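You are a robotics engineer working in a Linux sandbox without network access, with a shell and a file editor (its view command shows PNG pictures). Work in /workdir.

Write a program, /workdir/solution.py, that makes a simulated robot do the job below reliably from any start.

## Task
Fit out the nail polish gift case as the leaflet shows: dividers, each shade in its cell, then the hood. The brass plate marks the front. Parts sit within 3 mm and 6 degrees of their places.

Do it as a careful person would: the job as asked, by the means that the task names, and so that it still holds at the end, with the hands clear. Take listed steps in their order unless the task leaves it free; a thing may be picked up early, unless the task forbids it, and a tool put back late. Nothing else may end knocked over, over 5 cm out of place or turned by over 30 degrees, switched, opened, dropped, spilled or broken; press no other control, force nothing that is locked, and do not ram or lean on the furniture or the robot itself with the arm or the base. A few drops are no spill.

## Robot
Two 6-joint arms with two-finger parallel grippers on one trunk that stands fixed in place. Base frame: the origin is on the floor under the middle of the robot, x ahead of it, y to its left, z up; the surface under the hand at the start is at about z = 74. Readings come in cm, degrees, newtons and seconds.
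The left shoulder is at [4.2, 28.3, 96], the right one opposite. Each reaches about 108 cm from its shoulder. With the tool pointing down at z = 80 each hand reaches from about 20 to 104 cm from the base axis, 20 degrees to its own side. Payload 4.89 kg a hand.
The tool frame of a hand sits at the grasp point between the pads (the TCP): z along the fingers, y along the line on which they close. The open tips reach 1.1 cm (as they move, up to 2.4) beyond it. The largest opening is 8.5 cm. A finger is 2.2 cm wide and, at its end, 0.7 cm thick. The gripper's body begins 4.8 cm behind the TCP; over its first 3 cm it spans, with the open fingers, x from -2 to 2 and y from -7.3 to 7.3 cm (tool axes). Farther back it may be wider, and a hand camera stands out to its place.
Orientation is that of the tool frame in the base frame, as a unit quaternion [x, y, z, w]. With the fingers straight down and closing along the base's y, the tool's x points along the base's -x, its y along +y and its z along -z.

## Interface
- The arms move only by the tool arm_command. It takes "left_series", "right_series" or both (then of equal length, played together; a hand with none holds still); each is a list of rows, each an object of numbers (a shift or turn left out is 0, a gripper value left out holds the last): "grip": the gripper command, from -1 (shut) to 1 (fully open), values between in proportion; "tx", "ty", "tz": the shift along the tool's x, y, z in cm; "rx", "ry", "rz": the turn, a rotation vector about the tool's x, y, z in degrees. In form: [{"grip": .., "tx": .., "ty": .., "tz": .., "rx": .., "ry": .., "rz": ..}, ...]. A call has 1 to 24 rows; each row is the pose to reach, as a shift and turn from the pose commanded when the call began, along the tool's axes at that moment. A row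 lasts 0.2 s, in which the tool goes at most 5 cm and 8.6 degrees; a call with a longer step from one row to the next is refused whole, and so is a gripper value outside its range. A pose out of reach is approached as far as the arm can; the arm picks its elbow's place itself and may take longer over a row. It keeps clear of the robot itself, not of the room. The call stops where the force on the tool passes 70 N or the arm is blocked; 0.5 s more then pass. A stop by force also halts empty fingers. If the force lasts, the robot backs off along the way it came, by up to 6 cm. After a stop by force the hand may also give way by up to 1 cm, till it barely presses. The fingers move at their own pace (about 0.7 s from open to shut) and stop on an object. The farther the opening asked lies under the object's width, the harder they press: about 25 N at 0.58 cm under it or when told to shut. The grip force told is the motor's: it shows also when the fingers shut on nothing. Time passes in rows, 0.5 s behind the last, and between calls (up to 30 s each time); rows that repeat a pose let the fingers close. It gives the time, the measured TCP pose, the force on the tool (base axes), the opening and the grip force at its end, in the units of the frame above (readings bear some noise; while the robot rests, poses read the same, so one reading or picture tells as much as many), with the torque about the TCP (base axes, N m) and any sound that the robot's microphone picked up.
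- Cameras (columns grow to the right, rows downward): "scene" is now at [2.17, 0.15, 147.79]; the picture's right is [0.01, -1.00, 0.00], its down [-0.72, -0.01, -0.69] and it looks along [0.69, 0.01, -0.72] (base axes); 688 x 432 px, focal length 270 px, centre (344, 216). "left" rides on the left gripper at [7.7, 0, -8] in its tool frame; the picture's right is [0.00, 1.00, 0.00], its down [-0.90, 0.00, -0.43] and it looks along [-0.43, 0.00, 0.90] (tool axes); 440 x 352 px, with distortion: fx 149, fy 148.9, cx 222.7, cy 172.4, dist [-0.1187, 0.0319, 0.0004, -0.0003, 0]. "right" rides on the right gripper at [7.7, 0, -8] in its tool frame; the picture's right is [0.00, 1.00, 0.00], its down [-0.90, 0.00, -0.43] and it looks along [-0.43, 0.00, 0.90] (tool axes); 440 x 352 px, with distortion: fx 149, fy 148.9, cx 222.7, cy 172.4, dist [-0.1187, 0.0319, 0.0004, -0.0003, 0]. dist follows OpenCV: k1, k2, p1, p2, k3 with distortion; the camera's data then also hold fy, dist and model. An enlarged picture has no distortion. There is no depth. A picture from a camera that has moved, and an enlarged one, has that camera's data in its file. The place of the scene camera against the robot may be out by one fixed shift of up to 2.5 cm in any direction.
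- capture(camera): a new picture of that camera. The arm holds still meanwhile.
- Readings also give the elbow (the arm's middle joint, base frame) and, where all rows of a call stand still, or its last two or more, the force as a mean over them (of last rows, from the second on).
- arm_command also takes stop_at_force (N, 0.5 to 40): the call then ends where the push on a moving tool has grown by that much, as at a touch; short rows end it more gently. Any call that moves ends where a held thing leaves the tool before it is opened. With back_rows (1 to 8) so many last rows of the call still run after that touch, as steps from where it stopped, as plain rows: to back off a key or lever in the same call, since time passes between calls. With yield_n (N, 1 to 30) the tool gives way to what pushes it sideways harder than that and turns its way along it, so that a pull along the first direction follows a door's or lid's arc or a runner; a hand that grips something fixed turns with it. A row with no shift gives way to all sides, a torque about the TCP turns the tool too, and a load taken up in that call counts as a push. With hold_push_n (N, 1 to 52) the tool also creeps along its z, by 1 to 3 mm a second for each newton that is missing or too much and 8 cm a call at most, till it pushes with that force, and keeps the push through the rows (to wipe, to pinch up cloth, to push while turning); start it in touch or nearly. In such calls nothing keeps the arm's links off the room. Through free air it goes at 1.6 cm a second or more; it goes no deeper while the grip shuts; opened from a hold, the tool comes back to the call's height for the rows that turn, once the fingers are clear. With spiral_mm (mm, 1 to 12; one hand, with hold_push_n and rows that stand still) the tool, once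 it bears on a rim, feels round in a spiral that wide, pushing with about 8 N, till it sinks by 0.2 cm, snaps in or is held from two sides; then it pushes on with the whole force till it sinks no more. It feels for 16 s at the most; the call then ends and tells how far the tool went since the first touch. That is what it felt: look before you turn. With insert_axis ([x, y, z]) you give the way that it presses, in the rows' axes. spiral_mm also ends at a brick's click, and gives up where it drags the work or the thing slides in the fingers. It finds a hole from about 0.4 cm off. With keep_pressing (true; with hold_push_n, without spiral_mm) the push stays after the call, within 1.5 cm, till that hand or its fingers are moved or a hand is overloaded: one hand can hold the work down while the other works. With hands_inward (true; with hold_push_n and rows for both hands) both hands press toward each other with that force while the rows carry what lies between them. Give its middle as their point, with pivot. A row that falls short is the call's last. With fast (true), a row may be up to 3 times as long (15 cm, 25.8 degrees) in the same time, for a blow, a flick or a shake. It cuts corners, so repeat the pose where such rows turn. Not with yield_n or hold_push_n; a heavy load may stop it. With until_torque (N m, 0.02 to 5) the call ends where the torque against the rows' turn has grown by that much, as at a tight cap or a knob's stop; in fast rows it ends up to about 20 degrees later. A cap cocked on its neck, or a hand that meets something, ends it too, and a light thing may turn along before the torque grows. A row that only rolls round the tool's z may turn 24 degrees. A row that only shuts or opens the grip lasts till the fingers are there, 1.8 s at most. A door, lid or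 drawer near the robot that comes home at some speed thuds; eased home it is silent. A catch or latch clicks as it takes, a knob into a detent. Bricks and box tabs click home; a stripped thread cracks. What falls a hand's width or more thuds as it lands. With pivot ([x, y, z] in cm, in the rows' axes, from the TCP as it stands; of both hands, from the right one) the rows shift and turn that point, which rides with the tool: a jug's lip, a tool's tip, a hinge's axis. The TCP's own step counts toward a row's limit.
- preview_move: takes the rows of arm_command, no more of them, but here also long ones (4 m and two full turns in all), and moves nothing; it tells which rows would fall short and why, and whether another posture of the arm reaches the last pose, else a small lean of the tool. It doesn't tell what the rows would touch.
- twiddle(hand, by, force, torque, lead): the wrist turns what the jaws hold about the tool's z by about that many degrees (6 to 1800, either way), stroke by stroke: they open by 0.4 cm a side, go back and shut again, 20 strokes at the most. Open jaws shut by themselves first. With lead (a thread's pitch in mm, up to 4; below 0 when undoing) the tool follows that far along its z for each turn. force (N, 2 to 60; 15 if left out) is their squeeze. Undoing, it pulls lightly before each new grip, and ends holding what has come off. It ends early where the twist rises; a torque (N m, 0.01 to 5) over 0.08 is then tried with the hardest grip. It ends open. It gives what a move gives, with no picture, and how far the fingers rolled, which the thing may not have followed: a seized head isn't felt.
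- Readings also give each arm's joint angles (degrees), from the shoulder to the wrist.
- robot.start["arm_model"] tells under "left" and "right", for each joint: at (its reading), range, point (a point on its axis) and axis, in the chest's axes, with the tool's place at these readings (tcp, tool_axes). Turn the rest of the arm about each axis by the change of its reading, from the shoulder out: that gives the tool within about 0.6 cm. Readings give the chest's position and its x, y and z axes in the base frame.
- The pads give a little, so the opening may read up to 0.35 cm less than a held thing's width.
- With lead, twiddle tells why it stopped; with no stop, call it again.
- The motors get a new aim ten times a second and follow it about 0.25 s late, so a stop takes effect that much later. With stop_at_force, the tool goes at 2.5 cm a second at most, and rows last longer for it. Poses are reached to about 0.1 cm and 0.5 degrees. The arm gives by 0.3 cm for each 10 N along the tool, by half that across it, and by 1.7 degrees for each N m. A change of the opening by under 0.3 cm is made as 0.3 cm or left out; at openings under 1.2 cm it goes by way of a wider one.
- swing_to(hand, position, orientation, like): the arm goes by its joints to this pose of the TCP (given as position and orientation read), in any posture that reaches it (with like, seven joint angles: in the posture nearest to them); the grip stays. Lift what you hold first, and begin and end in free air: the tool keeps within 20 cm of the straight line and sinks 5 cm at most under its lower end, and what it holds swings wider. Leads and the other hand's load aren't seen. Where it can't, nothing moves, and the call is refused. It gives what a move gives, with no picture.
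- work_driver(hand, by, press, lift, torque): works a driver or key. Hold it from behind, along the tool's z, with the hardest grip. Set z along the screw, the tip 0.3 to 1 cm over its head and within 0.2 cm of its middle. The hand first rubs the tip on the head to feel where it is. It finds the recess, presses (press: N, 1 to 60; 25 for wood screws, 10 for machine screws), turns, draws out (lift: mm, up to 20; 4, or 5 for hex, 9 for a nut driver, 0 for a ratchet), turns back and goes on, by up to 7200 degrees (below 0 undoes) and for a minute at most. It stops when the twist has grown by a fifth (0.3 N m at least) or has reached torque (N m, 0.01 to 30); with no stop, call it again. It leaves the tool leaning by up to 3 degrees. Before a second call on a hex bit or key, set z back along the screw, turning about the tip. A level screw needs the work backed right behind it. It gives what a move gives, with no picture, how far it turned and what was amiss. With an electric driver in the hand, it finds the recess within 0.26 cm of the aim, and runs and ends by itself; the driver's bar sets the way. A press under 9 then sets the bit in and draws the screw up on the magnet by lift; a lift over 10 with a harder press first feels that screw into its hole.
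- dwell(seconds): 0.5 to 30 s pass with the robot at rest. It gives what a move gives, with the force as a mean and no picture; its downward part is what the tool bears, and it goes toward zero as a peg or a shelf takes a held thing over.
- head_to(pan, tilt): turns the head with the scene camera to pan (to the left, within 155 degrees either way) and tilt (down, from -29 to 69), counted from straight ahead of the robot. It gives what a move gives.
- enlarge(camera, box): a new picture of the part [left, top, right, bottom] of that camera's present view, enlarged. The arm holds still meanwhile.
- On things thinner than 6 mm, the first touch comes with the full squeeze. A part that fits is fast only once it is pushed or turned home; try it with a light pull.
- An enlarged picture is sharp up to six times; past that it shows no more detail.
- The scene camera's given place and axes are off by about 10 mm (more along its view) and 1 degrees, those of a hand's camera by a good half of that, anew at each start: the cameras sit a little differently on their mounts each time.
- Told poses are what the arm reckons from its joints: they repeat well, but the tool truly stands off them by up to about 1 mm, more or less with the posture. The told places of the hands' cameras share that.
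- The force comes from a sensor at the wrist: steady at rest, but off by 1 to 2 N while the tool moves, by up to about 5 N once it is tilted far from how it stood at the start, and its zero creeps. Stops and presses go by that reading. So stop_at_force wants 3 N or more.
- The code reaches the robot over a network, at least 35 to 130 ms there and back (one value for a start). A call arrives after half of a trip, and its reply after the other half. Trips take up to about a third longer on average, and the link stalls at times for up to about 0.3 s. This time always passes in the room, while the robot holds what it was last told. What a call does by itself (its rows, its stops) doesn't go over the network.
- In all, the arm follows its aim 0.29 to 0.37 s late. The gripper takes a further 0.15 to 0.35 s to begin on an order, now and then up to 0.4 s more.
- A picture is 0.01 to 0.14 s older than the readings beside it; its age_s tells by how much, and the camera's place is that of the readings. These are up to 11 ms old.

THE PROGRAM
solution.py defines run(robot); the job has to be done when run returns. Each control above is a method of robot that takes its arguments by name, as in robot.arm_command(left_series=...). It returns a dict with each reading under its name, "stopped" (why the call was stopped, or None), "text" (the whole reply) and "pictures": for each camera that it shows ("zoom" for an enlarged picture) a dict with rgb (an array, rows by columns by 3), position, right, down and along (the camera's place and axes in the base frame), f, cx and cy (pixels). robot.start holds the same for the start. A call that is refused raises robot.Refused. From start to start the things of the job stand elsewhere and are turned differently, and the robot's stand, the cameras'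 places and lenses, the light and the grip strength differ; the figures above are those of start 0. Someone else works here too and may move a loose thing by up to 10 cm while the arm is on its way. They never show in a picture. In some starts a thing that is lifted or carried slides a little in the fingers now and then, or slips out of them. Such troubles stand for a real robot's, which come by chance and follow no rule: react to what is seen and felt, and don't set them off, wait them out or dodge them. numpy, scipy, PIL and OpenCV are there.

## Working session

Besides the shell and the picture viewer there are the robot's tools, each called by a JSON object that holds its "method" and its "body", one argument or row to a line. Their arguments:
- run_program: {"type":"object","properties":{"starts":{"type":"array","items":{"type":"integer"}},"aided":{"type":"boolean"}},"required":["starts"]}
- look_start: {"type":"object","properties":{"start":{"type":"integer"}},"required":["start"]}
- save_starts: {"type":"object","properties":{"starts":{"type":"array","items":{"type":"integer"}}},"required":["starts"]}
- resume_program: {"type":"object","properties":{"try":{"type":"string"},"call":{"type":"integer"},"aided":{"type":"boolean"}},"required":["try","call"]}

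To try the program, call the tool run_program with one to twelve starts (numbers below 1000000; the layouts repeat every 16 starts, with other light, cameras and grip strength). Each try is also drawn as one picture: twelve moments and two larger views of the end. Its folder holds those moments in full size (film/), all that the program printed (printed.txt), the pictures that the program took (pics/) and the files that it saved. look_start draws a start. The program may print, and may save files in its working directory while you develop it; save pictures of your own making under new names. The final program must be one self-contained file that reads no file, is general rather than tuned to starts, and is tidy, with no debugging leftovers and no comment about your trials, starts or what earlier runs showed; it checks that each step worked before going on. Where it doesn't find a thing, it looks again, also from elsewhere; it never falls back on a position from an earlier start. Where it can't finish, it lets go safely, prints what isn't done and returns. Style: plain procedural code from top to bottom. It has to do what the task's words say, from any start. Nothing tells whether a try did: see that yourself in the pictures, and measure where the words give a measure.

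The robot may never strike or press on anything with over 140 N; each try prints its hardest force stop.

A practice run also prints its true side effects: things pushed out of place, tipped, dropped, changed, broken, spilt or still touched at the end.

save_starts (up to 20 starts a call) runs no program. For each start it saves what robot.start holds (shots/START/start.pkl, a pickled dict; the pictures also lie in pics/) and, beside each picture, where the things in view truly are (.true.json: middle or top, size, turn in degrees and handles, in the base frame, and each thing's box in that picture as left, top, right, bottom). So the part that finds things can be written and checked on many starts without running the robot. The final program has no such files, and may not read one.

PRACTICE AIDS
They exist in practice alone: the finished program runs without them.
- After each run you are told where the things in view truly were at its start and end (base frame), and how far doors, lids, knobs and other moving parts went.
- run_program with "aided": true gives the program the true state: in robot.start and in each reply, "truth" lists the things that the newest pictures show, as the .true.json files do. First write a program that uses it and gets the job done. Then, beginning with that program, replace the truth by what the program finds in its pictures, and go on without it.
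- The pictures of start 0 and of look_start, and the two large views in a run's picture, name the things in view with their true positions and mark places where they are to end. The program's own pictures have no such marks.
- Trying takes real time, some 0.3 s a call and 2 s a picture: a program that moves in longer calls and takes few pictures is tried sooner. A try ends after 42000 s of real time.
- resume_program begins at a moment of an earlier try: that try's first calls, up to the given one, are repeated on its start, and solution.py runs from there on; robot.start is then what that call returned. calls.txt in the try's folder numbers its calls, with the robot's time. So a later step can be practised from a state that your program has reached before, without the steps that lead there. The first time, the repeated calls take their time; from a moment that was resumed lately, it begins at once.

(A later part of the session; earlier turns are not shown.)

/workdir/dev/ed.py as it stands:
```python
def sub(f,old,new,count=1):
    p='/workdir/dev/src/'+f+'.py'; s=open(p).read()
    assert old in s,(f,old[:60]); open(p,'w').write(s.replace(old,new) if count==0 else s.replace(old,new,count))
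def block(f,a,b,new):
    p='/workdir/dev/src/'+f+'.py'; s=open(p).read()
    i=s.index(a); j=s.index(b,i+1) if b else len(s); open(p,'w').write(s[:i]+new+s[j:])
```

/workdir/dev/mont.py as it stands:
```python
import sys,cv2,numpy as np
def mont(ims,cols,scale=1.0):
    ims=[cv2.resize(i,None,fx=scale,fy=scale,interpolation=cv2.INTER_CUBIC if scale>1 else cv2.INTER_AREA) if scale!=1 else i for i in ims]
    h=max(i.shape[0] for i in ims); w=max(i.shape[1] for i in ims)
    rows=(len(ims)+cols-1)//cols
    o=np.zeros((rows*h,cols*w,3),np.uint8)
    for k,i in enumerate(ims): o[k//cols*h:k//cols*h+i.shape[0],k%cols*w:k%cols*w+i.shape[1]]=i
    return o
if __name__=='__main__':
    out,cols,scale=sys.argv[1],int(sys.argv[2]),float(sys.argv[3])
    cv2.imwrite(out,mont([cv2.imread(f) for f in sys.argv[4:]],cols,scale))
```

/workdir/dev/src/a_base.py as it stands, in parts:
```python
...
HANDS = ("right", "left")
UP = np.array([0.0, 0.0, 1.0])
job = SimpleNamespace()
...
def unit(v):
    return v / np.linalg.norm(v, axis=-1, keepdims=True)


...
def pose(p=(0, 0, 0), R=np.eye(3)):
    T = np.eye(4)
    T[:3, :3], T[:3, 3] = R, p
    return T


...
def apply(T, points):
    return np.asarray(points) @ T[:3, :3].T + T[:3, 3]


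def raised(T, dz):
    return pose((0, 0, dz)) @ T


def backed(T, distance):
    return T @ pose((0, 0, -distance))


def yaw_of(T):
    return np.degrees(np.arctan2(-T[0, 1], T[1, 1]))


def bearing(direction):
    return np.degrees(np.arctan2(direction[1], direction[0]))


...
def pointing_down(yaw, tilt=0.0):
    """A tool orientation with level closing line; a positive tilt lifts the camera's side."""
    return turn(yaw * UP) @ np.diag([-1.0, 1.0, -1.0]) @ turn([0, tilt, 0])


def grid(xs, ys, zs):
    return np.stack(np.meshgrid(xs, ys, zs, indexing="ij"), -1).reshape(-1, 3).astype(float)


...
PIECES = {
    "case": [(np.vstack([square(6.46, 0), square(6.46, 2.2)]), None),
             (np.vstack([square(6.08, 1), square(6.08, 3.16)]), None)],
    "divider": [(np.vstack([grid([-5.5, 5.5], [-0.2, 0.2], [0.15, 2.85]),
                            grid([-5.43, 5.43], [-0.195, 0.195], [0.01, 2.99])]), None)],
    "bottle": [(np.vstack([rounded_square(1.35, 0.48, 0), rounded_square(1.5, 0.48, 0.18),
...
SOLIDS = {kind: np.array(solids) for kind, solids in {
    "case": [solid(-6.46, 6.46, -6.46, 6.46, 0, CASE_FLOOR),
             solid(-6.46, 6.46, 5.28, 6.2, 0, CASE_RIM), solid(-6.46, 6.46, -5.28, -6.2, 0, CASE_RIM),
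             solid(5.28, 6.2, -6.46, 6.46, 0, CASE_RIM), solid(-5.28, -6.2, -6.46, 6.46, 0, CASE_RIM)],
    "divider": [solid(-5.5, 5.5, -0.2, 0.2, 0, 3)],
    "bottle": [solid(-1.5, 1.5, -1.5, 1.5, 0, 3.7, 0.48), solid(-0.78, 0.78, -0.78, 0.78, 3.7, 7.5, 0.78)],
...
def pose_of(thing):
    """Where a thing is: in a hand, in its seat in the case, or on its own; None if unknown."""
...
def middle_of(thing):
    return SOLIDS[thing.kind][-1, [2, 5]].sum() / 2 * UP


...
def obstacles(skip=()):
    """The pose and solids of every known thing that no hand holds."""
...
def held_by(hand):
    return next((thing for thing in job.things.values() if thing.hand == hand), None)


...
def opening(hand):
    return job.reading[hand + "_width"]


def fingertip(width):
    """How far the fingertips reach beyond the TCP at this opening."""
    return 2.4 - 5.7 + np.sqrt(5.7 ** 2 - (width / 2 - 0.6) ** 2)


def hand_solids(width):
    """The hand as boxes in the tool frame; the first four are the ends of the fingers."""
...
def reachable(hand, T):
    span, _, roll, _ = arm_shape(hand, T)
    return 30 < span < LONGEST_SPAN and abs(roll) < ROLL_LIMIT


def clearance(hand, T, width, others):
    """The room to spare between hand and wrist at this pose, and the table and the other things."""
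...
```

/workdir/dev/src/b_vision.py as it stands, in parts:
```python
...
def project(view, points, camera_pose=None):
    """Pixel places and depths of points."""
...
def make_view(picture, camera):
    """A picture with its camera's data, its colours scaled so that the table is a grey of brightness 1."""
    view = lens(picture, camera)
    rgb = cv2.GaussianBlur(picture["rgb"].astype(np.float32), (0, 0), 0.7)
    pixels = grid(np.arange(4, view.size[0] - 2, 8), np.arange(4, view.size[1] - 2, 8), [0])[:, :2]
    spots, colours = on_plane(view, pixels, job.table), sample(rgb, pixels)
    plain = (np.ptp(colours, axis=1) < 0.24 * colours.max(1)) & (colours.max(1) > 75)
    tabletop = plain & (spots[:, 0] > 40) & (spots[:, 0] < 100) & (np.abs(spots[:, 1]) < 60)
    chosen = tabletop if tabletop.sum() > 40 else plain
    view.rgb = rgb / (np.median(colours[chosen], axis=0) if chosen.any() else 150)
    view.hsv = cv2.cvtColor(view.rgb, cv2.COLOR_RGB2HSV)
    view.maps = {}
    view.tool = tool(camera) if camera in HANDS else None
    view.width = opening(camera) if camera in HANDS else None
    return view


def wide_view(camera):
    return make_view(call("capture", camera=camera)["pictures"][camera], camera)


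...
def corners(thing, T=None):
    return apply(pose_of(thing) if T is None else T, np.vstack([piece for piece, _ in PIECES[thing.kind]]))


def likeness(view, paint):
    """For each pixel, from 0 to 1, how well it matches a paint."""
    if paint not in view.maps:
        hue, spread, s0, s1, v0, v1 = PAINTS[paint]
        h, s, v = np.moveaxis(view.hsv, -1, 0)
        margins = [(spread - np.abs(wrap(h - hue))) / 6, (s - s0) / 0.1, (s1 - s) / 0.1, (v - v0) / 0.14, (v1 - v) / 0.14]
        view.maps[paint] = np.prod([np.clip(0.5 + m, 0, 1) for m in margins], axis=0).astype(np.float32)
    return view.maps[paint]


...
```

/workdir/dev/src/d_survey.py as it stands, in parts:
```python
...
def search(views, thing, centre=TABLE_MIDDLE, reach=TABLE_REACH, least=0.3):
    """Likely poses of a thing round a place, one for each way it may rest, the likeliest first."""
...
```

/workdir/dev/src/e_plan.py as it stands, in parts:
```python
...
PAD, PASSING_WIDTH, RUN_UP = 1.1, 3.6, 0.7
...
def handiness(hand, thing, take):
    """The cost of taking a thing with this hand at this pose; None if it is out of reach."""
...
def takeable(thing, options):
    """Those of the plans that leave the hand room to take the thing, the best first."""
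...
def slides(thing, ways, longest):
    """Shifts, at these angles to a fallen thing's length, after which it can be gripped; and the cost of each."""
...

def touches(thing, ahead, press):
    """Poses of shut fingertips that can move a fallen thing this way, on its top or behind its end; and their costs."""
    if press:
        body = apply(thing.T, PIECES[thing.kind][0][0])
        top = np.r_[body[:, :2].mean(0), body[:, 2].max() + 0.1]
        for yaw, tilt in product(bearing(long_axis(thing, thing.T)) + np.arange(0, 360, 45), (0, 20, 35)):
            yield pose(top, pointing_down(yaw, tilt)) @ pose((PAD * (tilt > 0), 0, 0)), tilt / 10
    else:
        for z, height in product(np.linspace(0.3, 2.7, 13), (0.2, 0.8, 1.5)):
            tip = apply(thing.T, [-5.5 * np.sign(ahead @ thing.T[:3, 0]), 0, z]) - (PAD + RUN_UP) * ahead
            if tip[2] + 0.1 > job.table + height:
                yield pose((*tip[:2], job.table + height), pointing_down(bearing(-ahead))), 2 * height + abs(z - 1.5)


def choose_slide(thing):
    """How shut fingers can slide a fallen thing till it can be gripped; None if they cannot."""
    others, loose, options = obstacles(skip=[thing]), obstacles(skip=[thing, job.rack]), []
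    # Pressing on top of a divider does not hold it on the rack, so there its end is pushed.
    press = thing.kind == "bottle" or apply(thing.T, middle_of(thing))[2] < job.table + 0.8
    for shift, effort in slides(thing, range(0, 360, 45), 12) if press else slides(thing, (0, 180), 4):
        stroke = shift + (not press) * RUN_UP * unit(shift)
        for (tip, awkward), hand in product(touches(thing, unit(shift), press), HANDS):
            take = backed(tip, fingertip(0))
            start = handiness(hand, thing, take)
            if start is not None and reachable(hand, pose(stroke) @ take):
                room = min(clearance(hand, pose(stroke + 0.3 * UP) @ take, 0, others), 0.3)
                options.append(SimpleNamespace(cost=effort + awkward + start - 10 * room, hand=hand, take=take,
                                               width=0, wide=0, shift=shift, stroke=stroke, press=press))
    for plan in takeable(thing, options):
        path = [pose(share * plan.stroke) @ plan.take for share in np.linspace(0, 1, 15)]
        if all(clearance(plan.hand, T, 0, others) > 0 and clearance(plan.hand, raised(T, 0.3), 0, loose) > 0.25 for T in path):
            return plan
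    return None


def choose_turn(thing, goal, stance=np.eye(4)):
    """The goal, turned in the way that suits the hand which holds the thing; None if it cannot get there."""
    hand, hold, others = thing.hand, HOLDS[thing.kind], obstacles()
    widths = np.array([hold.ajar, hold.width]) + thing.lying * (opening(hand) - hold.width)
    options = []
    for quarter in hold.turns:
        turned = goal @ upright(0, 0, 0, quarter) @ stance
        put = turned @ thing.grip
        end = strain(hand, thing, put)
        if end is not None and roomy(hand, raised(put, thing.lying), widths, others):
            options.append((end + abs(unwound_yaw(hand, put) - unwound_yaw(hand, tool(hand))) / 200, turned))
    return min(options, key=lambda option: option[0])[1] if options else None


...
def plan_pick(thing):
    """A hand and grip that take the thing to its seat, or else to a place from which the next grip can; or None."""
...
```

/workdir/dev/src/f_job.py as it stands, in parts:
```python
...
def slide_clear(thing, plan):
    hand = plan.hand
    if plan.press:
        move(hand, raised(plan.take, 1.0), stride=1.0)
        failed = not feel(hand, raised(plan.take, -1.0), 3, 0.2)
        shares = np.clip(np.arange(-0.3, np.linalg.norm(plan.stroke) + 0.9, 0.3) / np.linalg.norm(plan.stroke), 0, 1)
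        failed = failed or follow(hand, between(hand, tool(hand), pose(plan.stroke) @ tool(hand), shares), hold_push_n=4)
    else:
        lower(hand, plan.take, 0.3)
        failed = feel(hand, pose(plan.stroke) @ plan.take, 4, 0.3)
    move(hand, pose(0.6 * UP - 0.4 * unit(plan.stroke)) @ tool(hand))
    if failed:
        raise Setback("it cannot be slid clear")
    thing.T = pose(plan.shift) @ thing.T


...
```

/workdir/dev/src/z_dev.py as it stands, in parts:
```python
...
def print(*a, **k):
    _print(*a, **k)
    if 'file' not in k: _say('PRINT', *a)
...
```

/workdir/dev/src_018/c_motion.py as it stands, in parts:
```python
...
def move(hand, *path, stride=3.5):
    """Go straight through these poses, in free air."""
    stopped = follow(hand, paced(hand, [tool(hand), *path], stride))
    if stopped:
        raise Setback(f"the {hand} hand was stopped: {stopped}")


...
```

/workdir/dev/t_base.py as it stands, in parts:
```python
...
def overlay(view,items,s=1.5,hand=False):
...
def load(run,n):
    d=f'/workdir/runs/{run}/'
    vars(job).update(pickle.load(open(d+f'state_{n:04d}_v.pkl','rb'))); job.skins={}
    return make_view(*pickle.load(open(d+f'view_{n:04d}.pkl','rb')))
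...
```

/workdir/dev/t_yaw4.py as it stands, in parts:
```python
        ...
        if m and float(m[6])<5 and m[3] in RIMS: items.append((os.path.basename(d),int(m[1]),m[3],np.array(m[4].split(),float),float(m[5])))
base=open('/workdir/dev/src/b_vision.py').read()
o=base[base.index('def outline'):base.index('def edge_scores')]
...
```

{"method": "run_program", "body": {
  "starts": [23,28],
  "aided": true
}}

```text
start 23: the program ran to its end; ended at 954 s after 472 calls; force stops 0; side effects: none; picture: runs/021_start23/film.png
truly, at the start (base frame, cm): gift case middle [68.8, -5.7, 75.6], turned 119.0 degrees; pink divider middle [80.5, -22.0, 76.1], turned -90.0 degrees; pink divider middle [84.5, -22.0, 76.1], turned -90.0 degrees; cream divider middle [88.5, -22.0, 76.1], turned -90.0 degrees; cream divider middle [92.5, -22.0, 76.1], turned -90.0 degrees; red polish bottle middle [101.8, 8.7, 77.7], turned 84.0 degrees; orange polish bottle middle [74.5, 24.1, 77.7], turned 66.0 degrees; yellow polish bottle middle [91.2, 12.7, 77.7], turned -157.0 degrees; pink polish bottle middle [81.2, 20.0, 77.7], turned 20.0 degrees; white polish bottle middle [94.9, 24.0, 77.7], turned 125.0 degrees; green polish bottle middle [92.2, -6.0, 77.7], turned 92.0 degrees; purple polish bottle middle [85.5, 31.2, 77.7], turned -146.0 degrees; blue polish bottle middle [89.1, 2.0, 77.7], turned 32.0 degrees; teal polish bottle middle [98.3, -4.9, 77.7], turned -90.0 degrees; clear hood middle [94.5, -38.1, 78.4], turned 109.0 degrees
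truly, at the end (base frame, cm): gift case middle [68.8, -5.7, 75.6], turned 119.0 degrees; pink divider middle [80.5, -22.0, 76.1], turned -90.0 degrees; pink divider middle [84.5, -22.0, 76.1], turned -90.0 degrees; cream divider middle [88.5, -22.0, 76.1], turned -90.0 degrees; cream divider middle [92.5, -22.0, 76.1], turned -90.0 degrees; red polish bottle middle [67.5, -10.7, 78.3], turned 120.0 degrees; orange polish bottle middle [74.5, 24.1, 77.7], turned 66.0 degrees; yellow polish bottle middle [63.9, -4.4, 78.3], turned -61.0 degrees; pink polish bottle middle [81.2, 20.0, 77.7], turned 20.0 degrees; white polish bottle middle [68.8, -5.7, 78.3], turned -151.0 degrees; green polish bottle middle [67.0, -2.5, 78.3], turned -56.0 degrees; purple polish bottle middle [85.5, 31.2, 77.7], turned -146.0 degrees; blue polish bottle middle [89.1, 2.0, 77.7], turned 32.0 degrees; teal polish bottle middle [70.2, -0.8, 78.3], turned 118.0 degrees; clear hood middle [94.5, -38.1, 78.4], turned 109.0 degrees
red polish: it has slipped out of the fingers
teal polish: it has slipped out of the fingers
teal polish: it has moved
teal polish: it has moved
teal polish: it has moved
white polish: it has slipped out of the fingers
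white polish: the right hand was stopped: stopped in row 5 (right hand): the held thing left the tool; the commanded pose is now the measured one
green polish: it has slipped out of the fingers
yellow polish: it has slipped out of the fingers
Not done: back pink divider, front pink divider, left cream divider, right cream divider, orange polish, pink polish, blue polish, purple polish, hood

start 28: the program ran to its end; ended at 739 s after 372 calls; force stops 0; side effects: none; picture: runs/021_start28/film.png
truly, at the start (base frame, cm): gift case middle [68.8, -13.0, 75.6], turned -42.0 degrees; pink divider middle [80.5, -32.0, 76.1], turned -90.0 degrees; pink divider middle [84.5, -32.0, 76.1], turned -90.0 degrees; cream divider middle [88.5, -32.0, 76.1], turned -90.0 degrees; cream divider middle [92.5, -32.0, 76.1], turned -90.0 degrees; red polish bottle middle [96.4, -9.1, 77.7], turned 115.0 degrees; orange polish bottle middle [80.2, 13.8, 77.7], turned -121.0 degrees; yellow polish bottle middle [96.9, -18.5, 77.7], turned -113.0 degrees; pink polish bottle middle [91.0, 9.5, 77.7], turned 158.0 degrees; white polish bottle middle [87.5, -3.4, 77.7], turned -24.0 degrees; green polish bottle middle [73.9, -28.5, 77.7], turned 25.0 degrees; purple polish bottle middle [103.6, 2.4, 77.7], turned 99.0 degrees; blue polish bottle middle [83.6, -21.5, 77.7], turned -102.0 degrees; teal polish bottle middle [85.3, 19.5, 77.7], turned -100.0 degrees; clear hood middle [85.7, -49.4, 78.4], turned -52.0 degrees
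truly, at the end (base frame, cm): gift case middle [68.8, -13.0, 75.6], turned -42.0 degrees; pink divider middle [80.5, -32.0, 76.1], turned -90.0 degrees; pink divider middle [84.5, -32.0, 76.1], turned -90.0 degrees; cream divider middle [88.5, -32.0, 76.1], turned -90.0 degrees; cream divider middle [92.5, -32.0, 76.1], turned -90.0 degrees; red polish bottle middle [68.5, -7.9, 78.3], turned -133.0 degrees; orange polish bottle middle [80.2, 13.8, 77.7], turned -121.0 degrees; yellow polish bottle middle [73.9, -12.8, 78.3], turned -42.0 degrees; pink polish bottle middle [66.1, -10.5, 78.3], turned 48.0 degrees; white polish bottle middle [68.8, -13.1, 78.3], turned -48.0 degrees; green polish bottle middle [73.9, -28.5, 77.7], turned 25.0 degrees; purple polish bottle middle [63.6, -13.2, 78.3], turned 48.0 degrees; blue polish bottle middle [83.6, -21.5, 77.7], turned -102.0 degrees; teal polish bottle middle [85.3, 19.5, 77.7], turned -100.0 degrees; clear hood middle [85.7, -49.4, 78.4], turned -52.0 degrees
purple polish: it has slipped out of the fingers
yellow polish: it has slipped out of the fingers
red polish: it has slipped out of the fingers
pink polish: it has slipped out of the fingers
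white polish: it has slipped out of the fingers
Not done: back pink divider, front pink divider, left cream divider, right cream divider, orange polish, green polish, teal polish, blue polish, hood
```

```bash
cd /workdir/runs && grep -E "white|settled" 021_start28/dev.txt | grep -vE "scan|fallen|SURVEY" | tail -22 | cut -c1-165; echo; grep -E "green" 021_start23/dev.txt | grep -vE "scan|fallen|SURVEY" | tail -14 | cut -c1-165; echo; grep -E "PRINT|closed|DOWN|PASSED|stroke \[|sight .*teal|TRUE moved teal" 021_start23/dev.txt | sed -n '/teal polish: it has sl/,/white polish: it/p' | cut -c1-150
```

```text
[334 t656] BEGIN white polish right
[342 t678] PASSED white polish [58.   -2.57 93.41] yaw -90.11 tilt 44.44 [[2.8, 1.2, -0.1], [-1.7, -3.4, -0.7]]
[349 t697] DOWN white polish [59.   -2.   74.08] yaw -90.00 tilt 0.00
[349 t697] BEGIN white polish None
[349 t697]   plan white polish left [59.   -2.   81.38] yaw -90.00 tilt 0.00 cost 0.21 w 1.5 stroke None
[352 t700]    TRUE moved white polish bottle [59.  -1.9 77.7] 0.0 0 from [81.1 -6.7 75.5]
[352 t700]      refine white polish v352 w0.5 share 0.83 [59.06 -2.01 74.09] yaw -89.62 tilt 0.02 shift [ 0.06 -0.01  0.02] 0.38
[352 t700]      refine white polish v352 w0.7 share 0.84 [59.06 -2.   74.1 ] yaw 0.30 tilt 0.02 shift [0.06 0.4  0.02] 0.3
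[352 t700]      refine white polish v352 w0.7 share 0.84 [59.06 -2.   74.1 ] yaw 0.36 tilt 0.02 shift [0.06 0.4  0.02] -29.64
[352 t700]      refine white polish v352 w0.7 share 0.85 [59.06 -2.   74.09] yaw 89.96 tilt 0.02 shift [0.06 0.4  0.02] 29.96
[352 t700]   sight left white polish True [59.06 -2.   74.09] yaw -90.04 tilt 0.02
[352 t700]   plan white polish left [59.06 -2.   81.39] yaw -90.04 tilt 0.02 cost 0.21 w 1.5 stroke None
[354 t703]      refine white polish v354 w0.5 share 0.80 [59.03 -1.94 74.12] yaw -89.54 tilt 0.03 shift [-0.03  0.06  0.03] 0.5
[354 t703]   sight left white polish True [59.03 -1.94 74.12] yaw -89.54 tilt 0.03
[358 t710] BEGIN white polish left
[360 t712]    TRUE held white polish bottle true-est [-0.   -0.08 -0.04] dyaw 0.1 tilt 1
[363 t717]    TRUE held white polish bottle true-est [-0.01  0.02 -0.17] dyaw -4.5 tilt 1
[364 t718]   settled [ 0.04 -0.01 -0.02] -0.23
[367 t729] HOME white polish [0.05 0.   0.04]
[370 t732]    TRUE moved white polish bottle [ 68.8 -13.1  78.3] -48.0 0 from [59.  -1.9 77.7]
[370 t732]      refine white polish v370 w0.5 share 0.66 [ 68.75 -13.1   74.71] yaw -137.55 tilt 0.14 shift [-0.02 -0.12  0.  ] -5.29
[370 t732] SEAT white polish True

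[328 t649]      refine green polish v328 w0.7 share 0.67 [55.9   4.12 74.07] yaw -0.08 tilt 0.01 shift [-0.1   0.12  0.01] -0.08
[328 t649]      refine green polish v328 w0.7 share 0.67 [55.9   4.11 74.07] yaw 0.75 tilt 0.01 shift [-0.1   0.11  0.01] -29.25
[328 t649]      refine green polish v328 w0.7 share 0.66 [55.89  4.12 74.07] yaw 88.94 tilt 0.01 shift [-0.11  0.12  0.01] 28.94
[328 t649]   sight left green polish True [55.9   4.12 74.07] yaw -90.08 tilt 0.01
[328 t649]   plan green polish left [55.9   4.12 81.37] yaw -90.08 tilt 0.01 cost 0.15 w 1.5 stroke None
[330 t652]      refine green polish v330 w0.5 share 0.79 [55.88  4.09 74.09] yaw -89.69 tilt 0.01 shift [-0.01 -0.03  0.01] 0.4
[330 t652]   sight left green polish True [55.88  4.09 74.09] yaw -89.69 tilt 0.01
[334 t659] BEGIN green polish left
[336 t662]    TRUE held green polish bottle true-est [-0.1   0.03 -0.03] dyaw 4.3 tilt 1
[339 t666]    TRUE held green polish bottle true-est [-0.07  0.01 -0.15] dyaw 4.8 tilt 0
[343 t679] HOME green polish [0.02 0.02 0.1 ]
[346 t682]    TRUE moved green polish bottle [67.  -2.5 78.3] -56.0 0 from [55.9  4.1 77.7]
[346 t682]      refine green polish v346 w0.5 share 0.61 [67.07 -2.55 74.67] yaw -58.77 tilt 0.06 shift [-0.02  0.01  0.  ] 1.79
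[346 t682] SEAT green polish True

[140 t282] PRINT teal polish: it has slipped out of the fingers
[143 t286]    TRUE moved teal polish bottle [100.9  -9.4  75.5] 143.0 90 from [98.3 -4.9 77.7]
[143 t286]   sight right teal polish True [97.94 -7.25 75.56] yaw 142.47 tilt 90.00
[143 t286]   plan teal polish right [99.09 -8.71 79.73] yaw -127.53 tilt 35.00 cost 2.63 w 0 stroke [-1.22 -1.59  0.  ]
[146 t290]   sight right teal polish True [97.89 -7.21 75.56] yaw 142.70 tilt 90.00
[146 t290]   plan teal polish right [99.04 -8.66 79.73] yaw -127.30 tilt 35.00 cost 2.58 w 0 stroke [-1.21 -1.59  0.  ]
[148 t294]   sight right teal polish True [99.6  -7.18 75.38] yaw 54.89 tilt 69.99
[148 t294] PRINT teal polish: it has moved
[153 t301]   plan teal polish right [98.36 -8.94 80.59] yaw -125.01 tilt 35.00 cost 4.86 w 0 stroke [-1.15 -1.64  0.  ]
[156 t309]   sight right teal polish True [97.98 -7.28 75.53] yaw 142.09 tilt 80.38
[156 t309]   plan teal polish right [99.09 -8.74 80.24] yaw -127.97 tilt 35.00 cost 3.6 w 0 stroke [-1.23 -1.58  0.  ]
[158 t313]   sight right teal polish True [97.82 -7.13 75.57] yaw 142.51 tilt 90.00
[165 t326]    TRUE moved teal polish bottle [101.2  -9.   75.5] 144.0 90 from [100.9  -9.4  75.5]
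[165 t326]   sight right teal polish True [97.94 -7.07 76.06] yaw 143.72 tilt 88.46
[165 t326]   plan teal polish right [99.16 -8.48 80.65] yaw -124.73 tilt 35.00 cost 3.79 w 0 stroke [ 0.36 -1.97  0.  ]
[168 t331]   sight right teal polish True [98.2  -6.85 75.56] yaw 142.95 tilt 90.00
[168 t331]   plan teal polish right [99.37 -8.3  79.73] yaw -127.05 tilt 35.00 cost 3.74 w 0 stroke [ 0.28 -1.98  0.  ]
[170 t335]   sight right teal polish True [100.14  -6.53  75.57] yaw 54.03 tilt 90.00
[170 t335] PRINT teal polish: it has moved
[170 t335]   plan teal polish right [98.81 -8.35 79.74] yaw -125.97 tilt 35.00 cost 4.59 w 0 stroke [ 0.31 -1.98  0.  ]
[172 t338]   sight right teal polish True [98.29 -6.91 75.52] yaw 142.18 tilt 80.29
[172 t338]   plan teal polish right [99.41 -8.36 80.23] yaw -127.88 tilt 35.00 cost 4.73 w 0 stroke [-1.23 -1.58  0.  ]
[174 t342]   sight right teal polish True [98.15 -6.77 75.56] yaw 142.89 tilt 90.00
[181 t354]    TRUE moved teal polish bottle [101.4  -8.7  75.5] 144.0 90 from [101.2  -9.   75.5]
[181 t354]   sight right teal polish True [98.14 -6.75 76.08] yaw 143.78 tilt 88.18
[181 t354]   plan teal polish right [99.37 -8.15 80.66] yaw -124.37 tilt 35.00 cost 4.4 w 0 stroke [-1.69 -2.48  0.  ]
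[184 t359]   sight right teal polish True [98.36 -6.57 75.56] yaw 143.65 tilt 90.00
[184 t359]   plan teal polish right [99.54 -8.   79.73] yaw -126.35 tilt 35.00 cost 4.85 w 0 stroke [ 0.3  -1.98  0.  ]
[186 t363]   sight right teal polish True [98.44 -6.51 75.56] yaw 143.02 tilt 90.00
[193 t375]   sight right teal polish True [97.98 -7.35 75.57] yaw 143.67 tilt 90.00
[193 t375]   plan teal polish right [99.16 -8.78 79.74] yaw -126.33 tilt 35.00 cost 4.65 w 0 stroke [-1.18 -1.61  0.  ]
[196 t379]   sight right teal polish True [98.02 -7.33 75.56] yaw 143.25 tilt 90.00
[196 t379]   plan teal polish right [99.19 -8.78 79.73] yaw -126.75 tilt 35.00 cost 4.64 w 0 stroke [-1.2 -1.6  0. ]
[198 t383]   sight right teal polish True [99.58 -7.48 75.29] yaw 56.99 tilt 59.95
[198 t383] PRINT teal polish: it has moved
[208 t404]   closed 1.52 35.5 [0.1, -0.3, -0.2]
[215 t418] PRINT white polish: it has slipped out of the fingers
```

```bash
cd /workdir/dev && grep -E "^\[(148|170|198) " ../runs/021_start23/dev.txt | cut -c1-130 | head -14; grep -E "^\[(159|16[0-3]|17[5-9]|18[7-9]|19[01]) " ../runs/021_start23/dev.txt | cut -c1-170; cat > t.py <<'E'
from t_base import *
tiles=[]
for n in (148,170,198,158):
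    v=load('021_start23',n); th=job.things['teal polish']
    tiles.append(cv2.resize(overlay(v,[(th,th.T)]),(400,320)))
for run,n in (('021_start28',360),('021_start28',363),('021_start23',336),('021_start23',339)):
    v=load(run,n); th=held_by(v.camera)
    tiles.append(cv2.resize(overlay(v,[(th,pose_of(th))]),(400,320)))
cv2.imwrite('a.png',np.vstack([np.hstack(tiles[i:i+4]) for i in range(0,len(tiles),4)]))
E
OMP_NUM_THREADS=1 python3 t.py
```

```text
[148 t294]      fallen v148 0.63 [100.8   -9.4   75.57] [1. 0. 0.]
[148 t294]      scan bottle teal v148 0.46 [101.35  -9.73  74.06] yaw -0.00 tilt 0.00
[148 t294]      scan fallen bottle teal v148 0.67 [100.47  -6.87  75.56] yaw 48.00 tilt 90.00
[148 t294]      fallen v148 0.65 [ 97.57 -10.06  76.67] [0.94 0.   0.34]
[148 t294]   sight right teal polish True [99.6  -7.18 75.38] yaw 54.89 tilt 69.99
[148 t294] PRINT teal polish: it has moved
[170 t335]      fallen v170 0.63 [101.13  -9.04  75.56] [1. 0. 0.]
[170 t335]      scan bottle teal v170 0.48 [101.68  -9.37  74.06] yaw -0.00 tilt 0.00
[170 t335]      scan fallen bottle teal v170 0.67 [100.79  -6.51  75.56] yaw 48.00 tilt 90.00
[170 t335]      fallen v170 0.71 [97.94 -9.56 75.57] [ 1. -0.  0.]
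[170 t335]   sight right teal polish True [100.14  -6.53  75.57] yaw 54.03 tilt 90.00
[170 t335] PRINT teal polish: it has moved
[170 t335] BEGIN teal polish None
[170 t335]   plan teal polish right [98.81 -8.35 79.74] yaw -125.97 tilt 35.00 cost 4.59 w 0 stroke [ 0.31 -1.98  0.  ]
[160 t316]    STOP arm_command stopped in row 12 (right hand): the force on the tool changed by as much as was asked; the commanded [[-0.3, -0.2, 0.0]]
[160 t319]   touch 0.36 [-0.3, -0.2, 0.0] [99.1  -8.73 79.6 ] yaw -127.93 tilt 35.09
[162 t322] BEGIN teal polish None
[162 t322]   plan teal polish right [ 99.34 -11.28  76.1 ] yaw -127.49 tilt 35.00 cost 8.79 w 7.45 stroke None
[176 t344]    STOP arm_command stopped in row 11 (right hand): the force on the tool changed by as much as was asked; the commanded [[-1.0, 0.0, 0.4]]
[176 t347]   touch 0.37 [-1.0, 0.0, 0.4] [99.42 -8.36 79.6 ] yaw -128.02 tilt 35.35
[178 t351] BEGIN teal polish None
[178 t351]   plan teal polish right [ 99.68 -10.91  76.1 ] yaw -127.11 tilt 35.00 cost 9.82 w 7.45 stroke None
[188 t365]    STOP arm_command stopped in row 9 (right hand): the force on the tool changed by as much as was asked; the commanded  [[-1.1, -0.2, 0.2]]
[188 t367]   touch 0.89 [-1.1, -0.2, 0.2] [99.55 -8.04 79.62] yaw -126.45 tilt 34.99
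[190 t371] BEGIN teal polish None
[190 t371]   plan teal polish right [101.51 -11.05  76.1 ] yaw -126.98 tilt 35.00 cost 10.4 w 7.45 stroke None
```

View /workdir/dev/a.png

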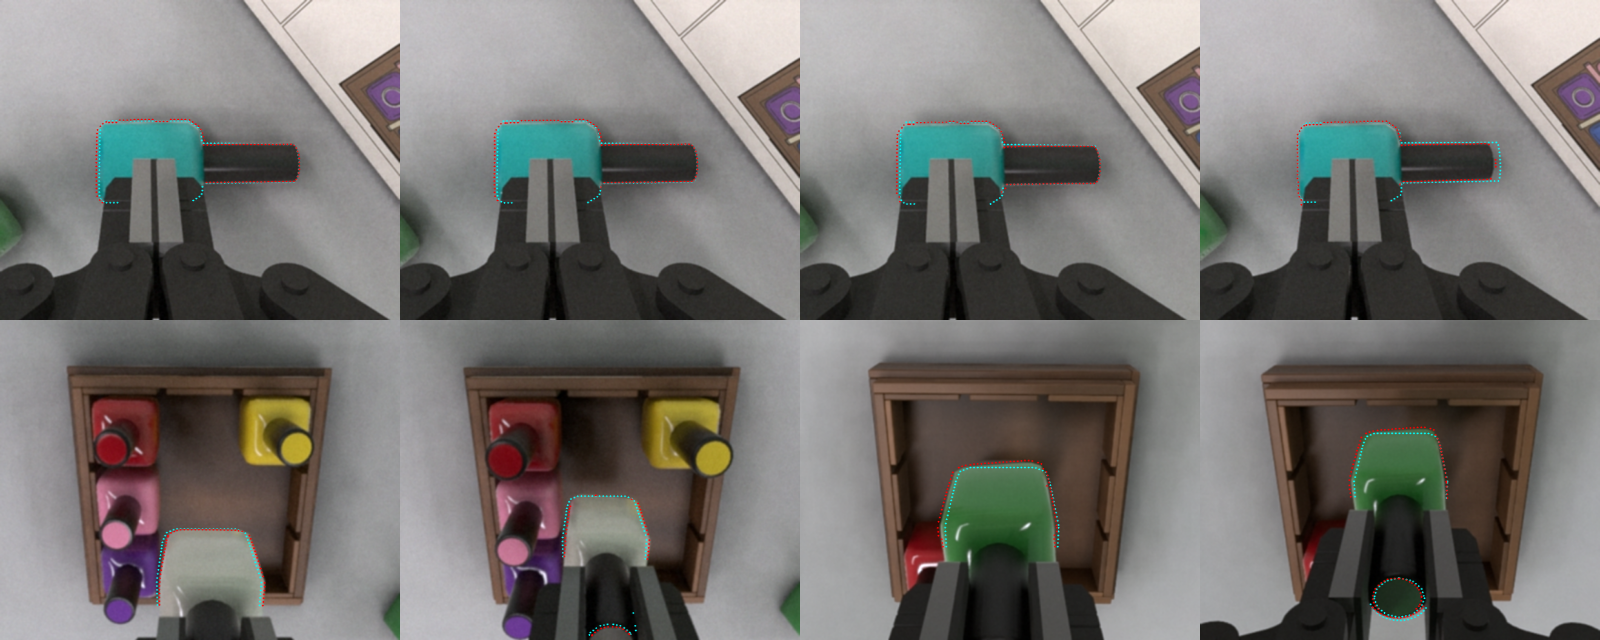

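```bash
cd /workdir/dev
cat > e.py <<'E'
from ed import *
block('e_plan','def touches','def choose_turn','''def touches(thing, ahead, press):
    """Poses of shut fingertips that can move a fallen thing this way, on its top or behind it; and their costs."""
    body = apply(thing.T, PIECES[thing.kind][0][0])
    centre, yaws = body.mean(0), bearing(ahead) + np.arange(0, 360, 45)
    if press:
        return [(pose((*centre[:2], body[:, 2].max() + 0.1), pointing_down(yaw)), 0) for yaw in yaws]
    behind = centre + (((corners(thing) - centre) @ ahead).min() - PAD - RUN_UP) * ahead
    if thing.kind == "bottle":
        return [(pose((*behind[:2], job.table + 1), pointing_down(yaw, tilt)), tilt / 10)
                for yaw, tilt in product(yaws, (0, 20, 35))]
    return [(pose((*end[:2], job.table + height), pointing_down(bearing(-ahead))), 2 * height + np.linalg.norm(end - behind))
            for end, height in product(behind + np.outer(np.linspace(-1.2, 1.2, 13), thing.T[:3, 2]), (0.2, 0.8, 1.5))
            if end[2] + 0.1 > job.table + height]


def choose_slide(thing):
    """How shut fingers can slide a fallen thing till it can be gripped; None if they cannot."""
    others, loose, options = obstacles(skip=[thing]), obstacles(skip=[thing, job.rack]), []
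    # A divider on the table is held by pressing on it; one on the rack, or a bottle, has to be pushed.
    press = apply(thing.T, middle_of(thing))[2] < job.table + 0.8
    spacing, longest = (45, 12) if press else (90, 10) if thing.kind == "bottle" else (180, 4)
    for shift, effort in slides(thing, range(0, 360, spacing), longest):
        stroke = shift + (not press) * RUN_UP * unit(shift)
        for (tip, awkward), hand in product(touches(thing, unit(shift), press), HANDS):
            take = backed(tip, fingertip(0))
            start = handiness(hand, thing, take)
            if start is not None and reachable(hand, pose(stroke) @ take):
                room = min(clearance(hand, pose(stroke + 0.3 * UP) @ take, 0, others), 0.3)
                options.append(SimpleNamespace(cost=effort + awkward + start - 10 * room, hand=hand, take=take,
                                               width=0, wide=0, shift=shift, stroke=stroke, press=press))
    for plan in takeable(thing, options):
        way_in = [backed(plan.take, back) for back in (0.2, 1.5, 3)]
        path = [pose(share * plan.stroke) @ plan.take for share in np.linspace(0, 1, 15)]
        if (all(clearance(plan.hand, T, 0, [(thing.T, SOLIDS[thing.kind])]) > 0 for T in way_in)
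                and all(clearance(plan.hand, T, 0, others) > 0 for T in path)
                and all(clearance(plan.hand, raised(T, 0.3), 0, loose) > 0.25 for T in path)):
            return plan
    return None


''')
sub('f_job','''        move(hand, raised(plan.take, 1.0), stride=1.0)
''','')
sub('b_vision','''    view.width = opening(camera) if camera in HANDS else None
    return view
''','''    view.width = opening(camera) if camera in HANDS else None
    view.beside_fingers = np.ones(rgb.shape[:2], np.uint8)
    for box in hand_solids(view.width)[:6] if camera in HANDS else ():
        pixels = project(view, apply(view.tool, box[:3] + box[3:6] * grid((-1, 1), (-1, 1), (-1, 1))))[0]
        cv2.fillConvexPoly(view.beside_fingers, cv2.convexHull(pixels.astype(np.int32)), 0)
    return view
''')
sub('b_vision','''        view.maps[paint] = np.prod([np.clip(0.5 + m, 0, 1) for m in margins], axis=0).astype(np.float32)
''','''        match = np.prod([np.clip(0.5 + m, 0, 1) for m in margins], axis=0)
        view.maps[paint] = (match * view.beside_fingers).astype(np.float32)
''')
E
python3 e.py; cat > t.py <<'E'
from t_base import *
v=load('020_start24',375)
for t in job.things.values(): t.lying=False
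th=job.things['purple polish']; th.failed=[]
t0=time.time(); p=plan_pick(th); print(p and (p.hand,p.take[:3,3],round(yaw_of(p.take)),round(np.degrees(np.arccos(-p.take[2,2]))),p.stroke,getattr(p,'press',0),round(p.cost,2)),round(time.time()-t0,1))
tiles=[]
for run,n in (('021_start23',148),('021_start23',339),('021_start23',330),('020_start26',334),('020_start26',363),('019_start24',124),('019_start21',113),('019_start21',82)):
    try: v=load(run,n)
    except Exception as e: print(e); continue
    im=overlay(v,[],1); e=cv2.Canny(v.beside_fingers*255,50,100)>0; im[e]=(0,255,0)
    tiles.append(cv2.resize(im,(400,320)))
while len(tiles)%4: tiles.append(tiles[0]*0)
cv2.imwrite('a.png',np.vstack([np.hstack(tiles[i:i+4]) for i in range(0,len(tiles),4)]))
E
OMP_NUM_THREADS=1 python3 t.py; cat > t_held.py <<'E'
from t_base import *
import re,os
rows=[]
for d in sorted(glob.glob('/workdir/runs/01[2358]_start*')+glob.glob('/workdir/runs/02*_start*')):
    run=d.split('/')[-1]
    for l in open(d+'/dev.txt'):
        m=re.search(r'\[(\d+) .*TRUE held (\w+) polish bottle true-est \[ *(\S+) +(\S+) +(\S+?) *\] dyaw (\S+)',l)
        if m and os.path.exists(f'{d}/view_{int(m.group(1)):04d}.pkl'): rows.append((run,int(m.group(1)),m.group(2),float(m.group(5)),float(m.group(6))))
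pickle.dump(rows,open('held.pkl','wb')); a=np.array([r[3:] for r in rows]); print(len(rows))
for r in rows:
    if abs(r[4])>2.4 or r[3]<-0.3: print(r,end='; ')
print(np.percentile(np.abs(a[:,1]),[50,80,90,95,100]))
E
python3 t_held.py
```

```text
None 0.5
[Errno 2] No such file or directory: '/workdir/runs/019_start21/state_0113_v.pkl'
406
('012_start16', 179, 'orange', -0.08, -3.5); ('012_start16', 182, 'orange', -0.09, -3.5); ('012_start16', 225, 'green', -0.05, 2.8); ('012_start16', 302, 'blue', -0.09, 4.8); ('012_start16', 305, 'blue', -0.03, 4.7); ('012_start27', 162, 'orange', -2.17, -3.6); ('012_start27', 165, 'orange', -2.19, -4.2); ('012_start27', 172, 'orange', -2.17, -4.0); ('012_start27', 180, 'orange', -2.18, -3.6); ('012_start27', 188, 'orange', -2.21, -3.6); ('012_start27', 194, 'orange', -2.15, -3.6); ('012_start31', 232, 'white', -0.34, 1.2); ('013_start20', 291, 'teal', -0.04, 3.1); ('013_start20', 294, 'teal', -0.02, 3.2); ('013_start21', 163, 'yellow', -0.03, -3.3); ('013_start21', 166, 'yellow', -0.08, -2.9); ('013_start21', 220, 'red', -0.35, -0.9); ('013_start21', 223, 'red', -0.34, -0.4); ('013_start23', 255, 'pink', -2.2, 0.8); ('013_start23', 258, 'pink', -2.14, 0.6); ('013_start23', 316, 'purple', -0.3, 4.4); ('013_start23', 319, 'purple', -0.28, 4.9); ('013_start26', 179, 'orange', 0.04, -3.3); ('013_start26', 182, 'orange', 0.06, -3.3); ('013_start32', 277, 'white', -0.36, 1.8); ('013_start32', 280, 'white', -0.36, 1.8); ('013_start33', 174, 'orange', -0.46, -5.0); ('013_start33', 177, 'orange', -0.47, -5.1); ('013_start33', 322, 'purple', -0.04, -5.3); ('013_start33', 325, 'purple', -0.08, -4.7); ('015_start19', 282, 'pink', -0.26, -4.4); ('015_start19', 285, 'pink', -0.13, -3.7); ('021_start23', 336, 'green', -0.03, 4.3); ('021_start23',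 339, 'green', -0.15, 4.8); ('021_start28', 363, 'white', -0.17, -4.5); [0.45 0.9  1.8  3.45 5.3 ]
```

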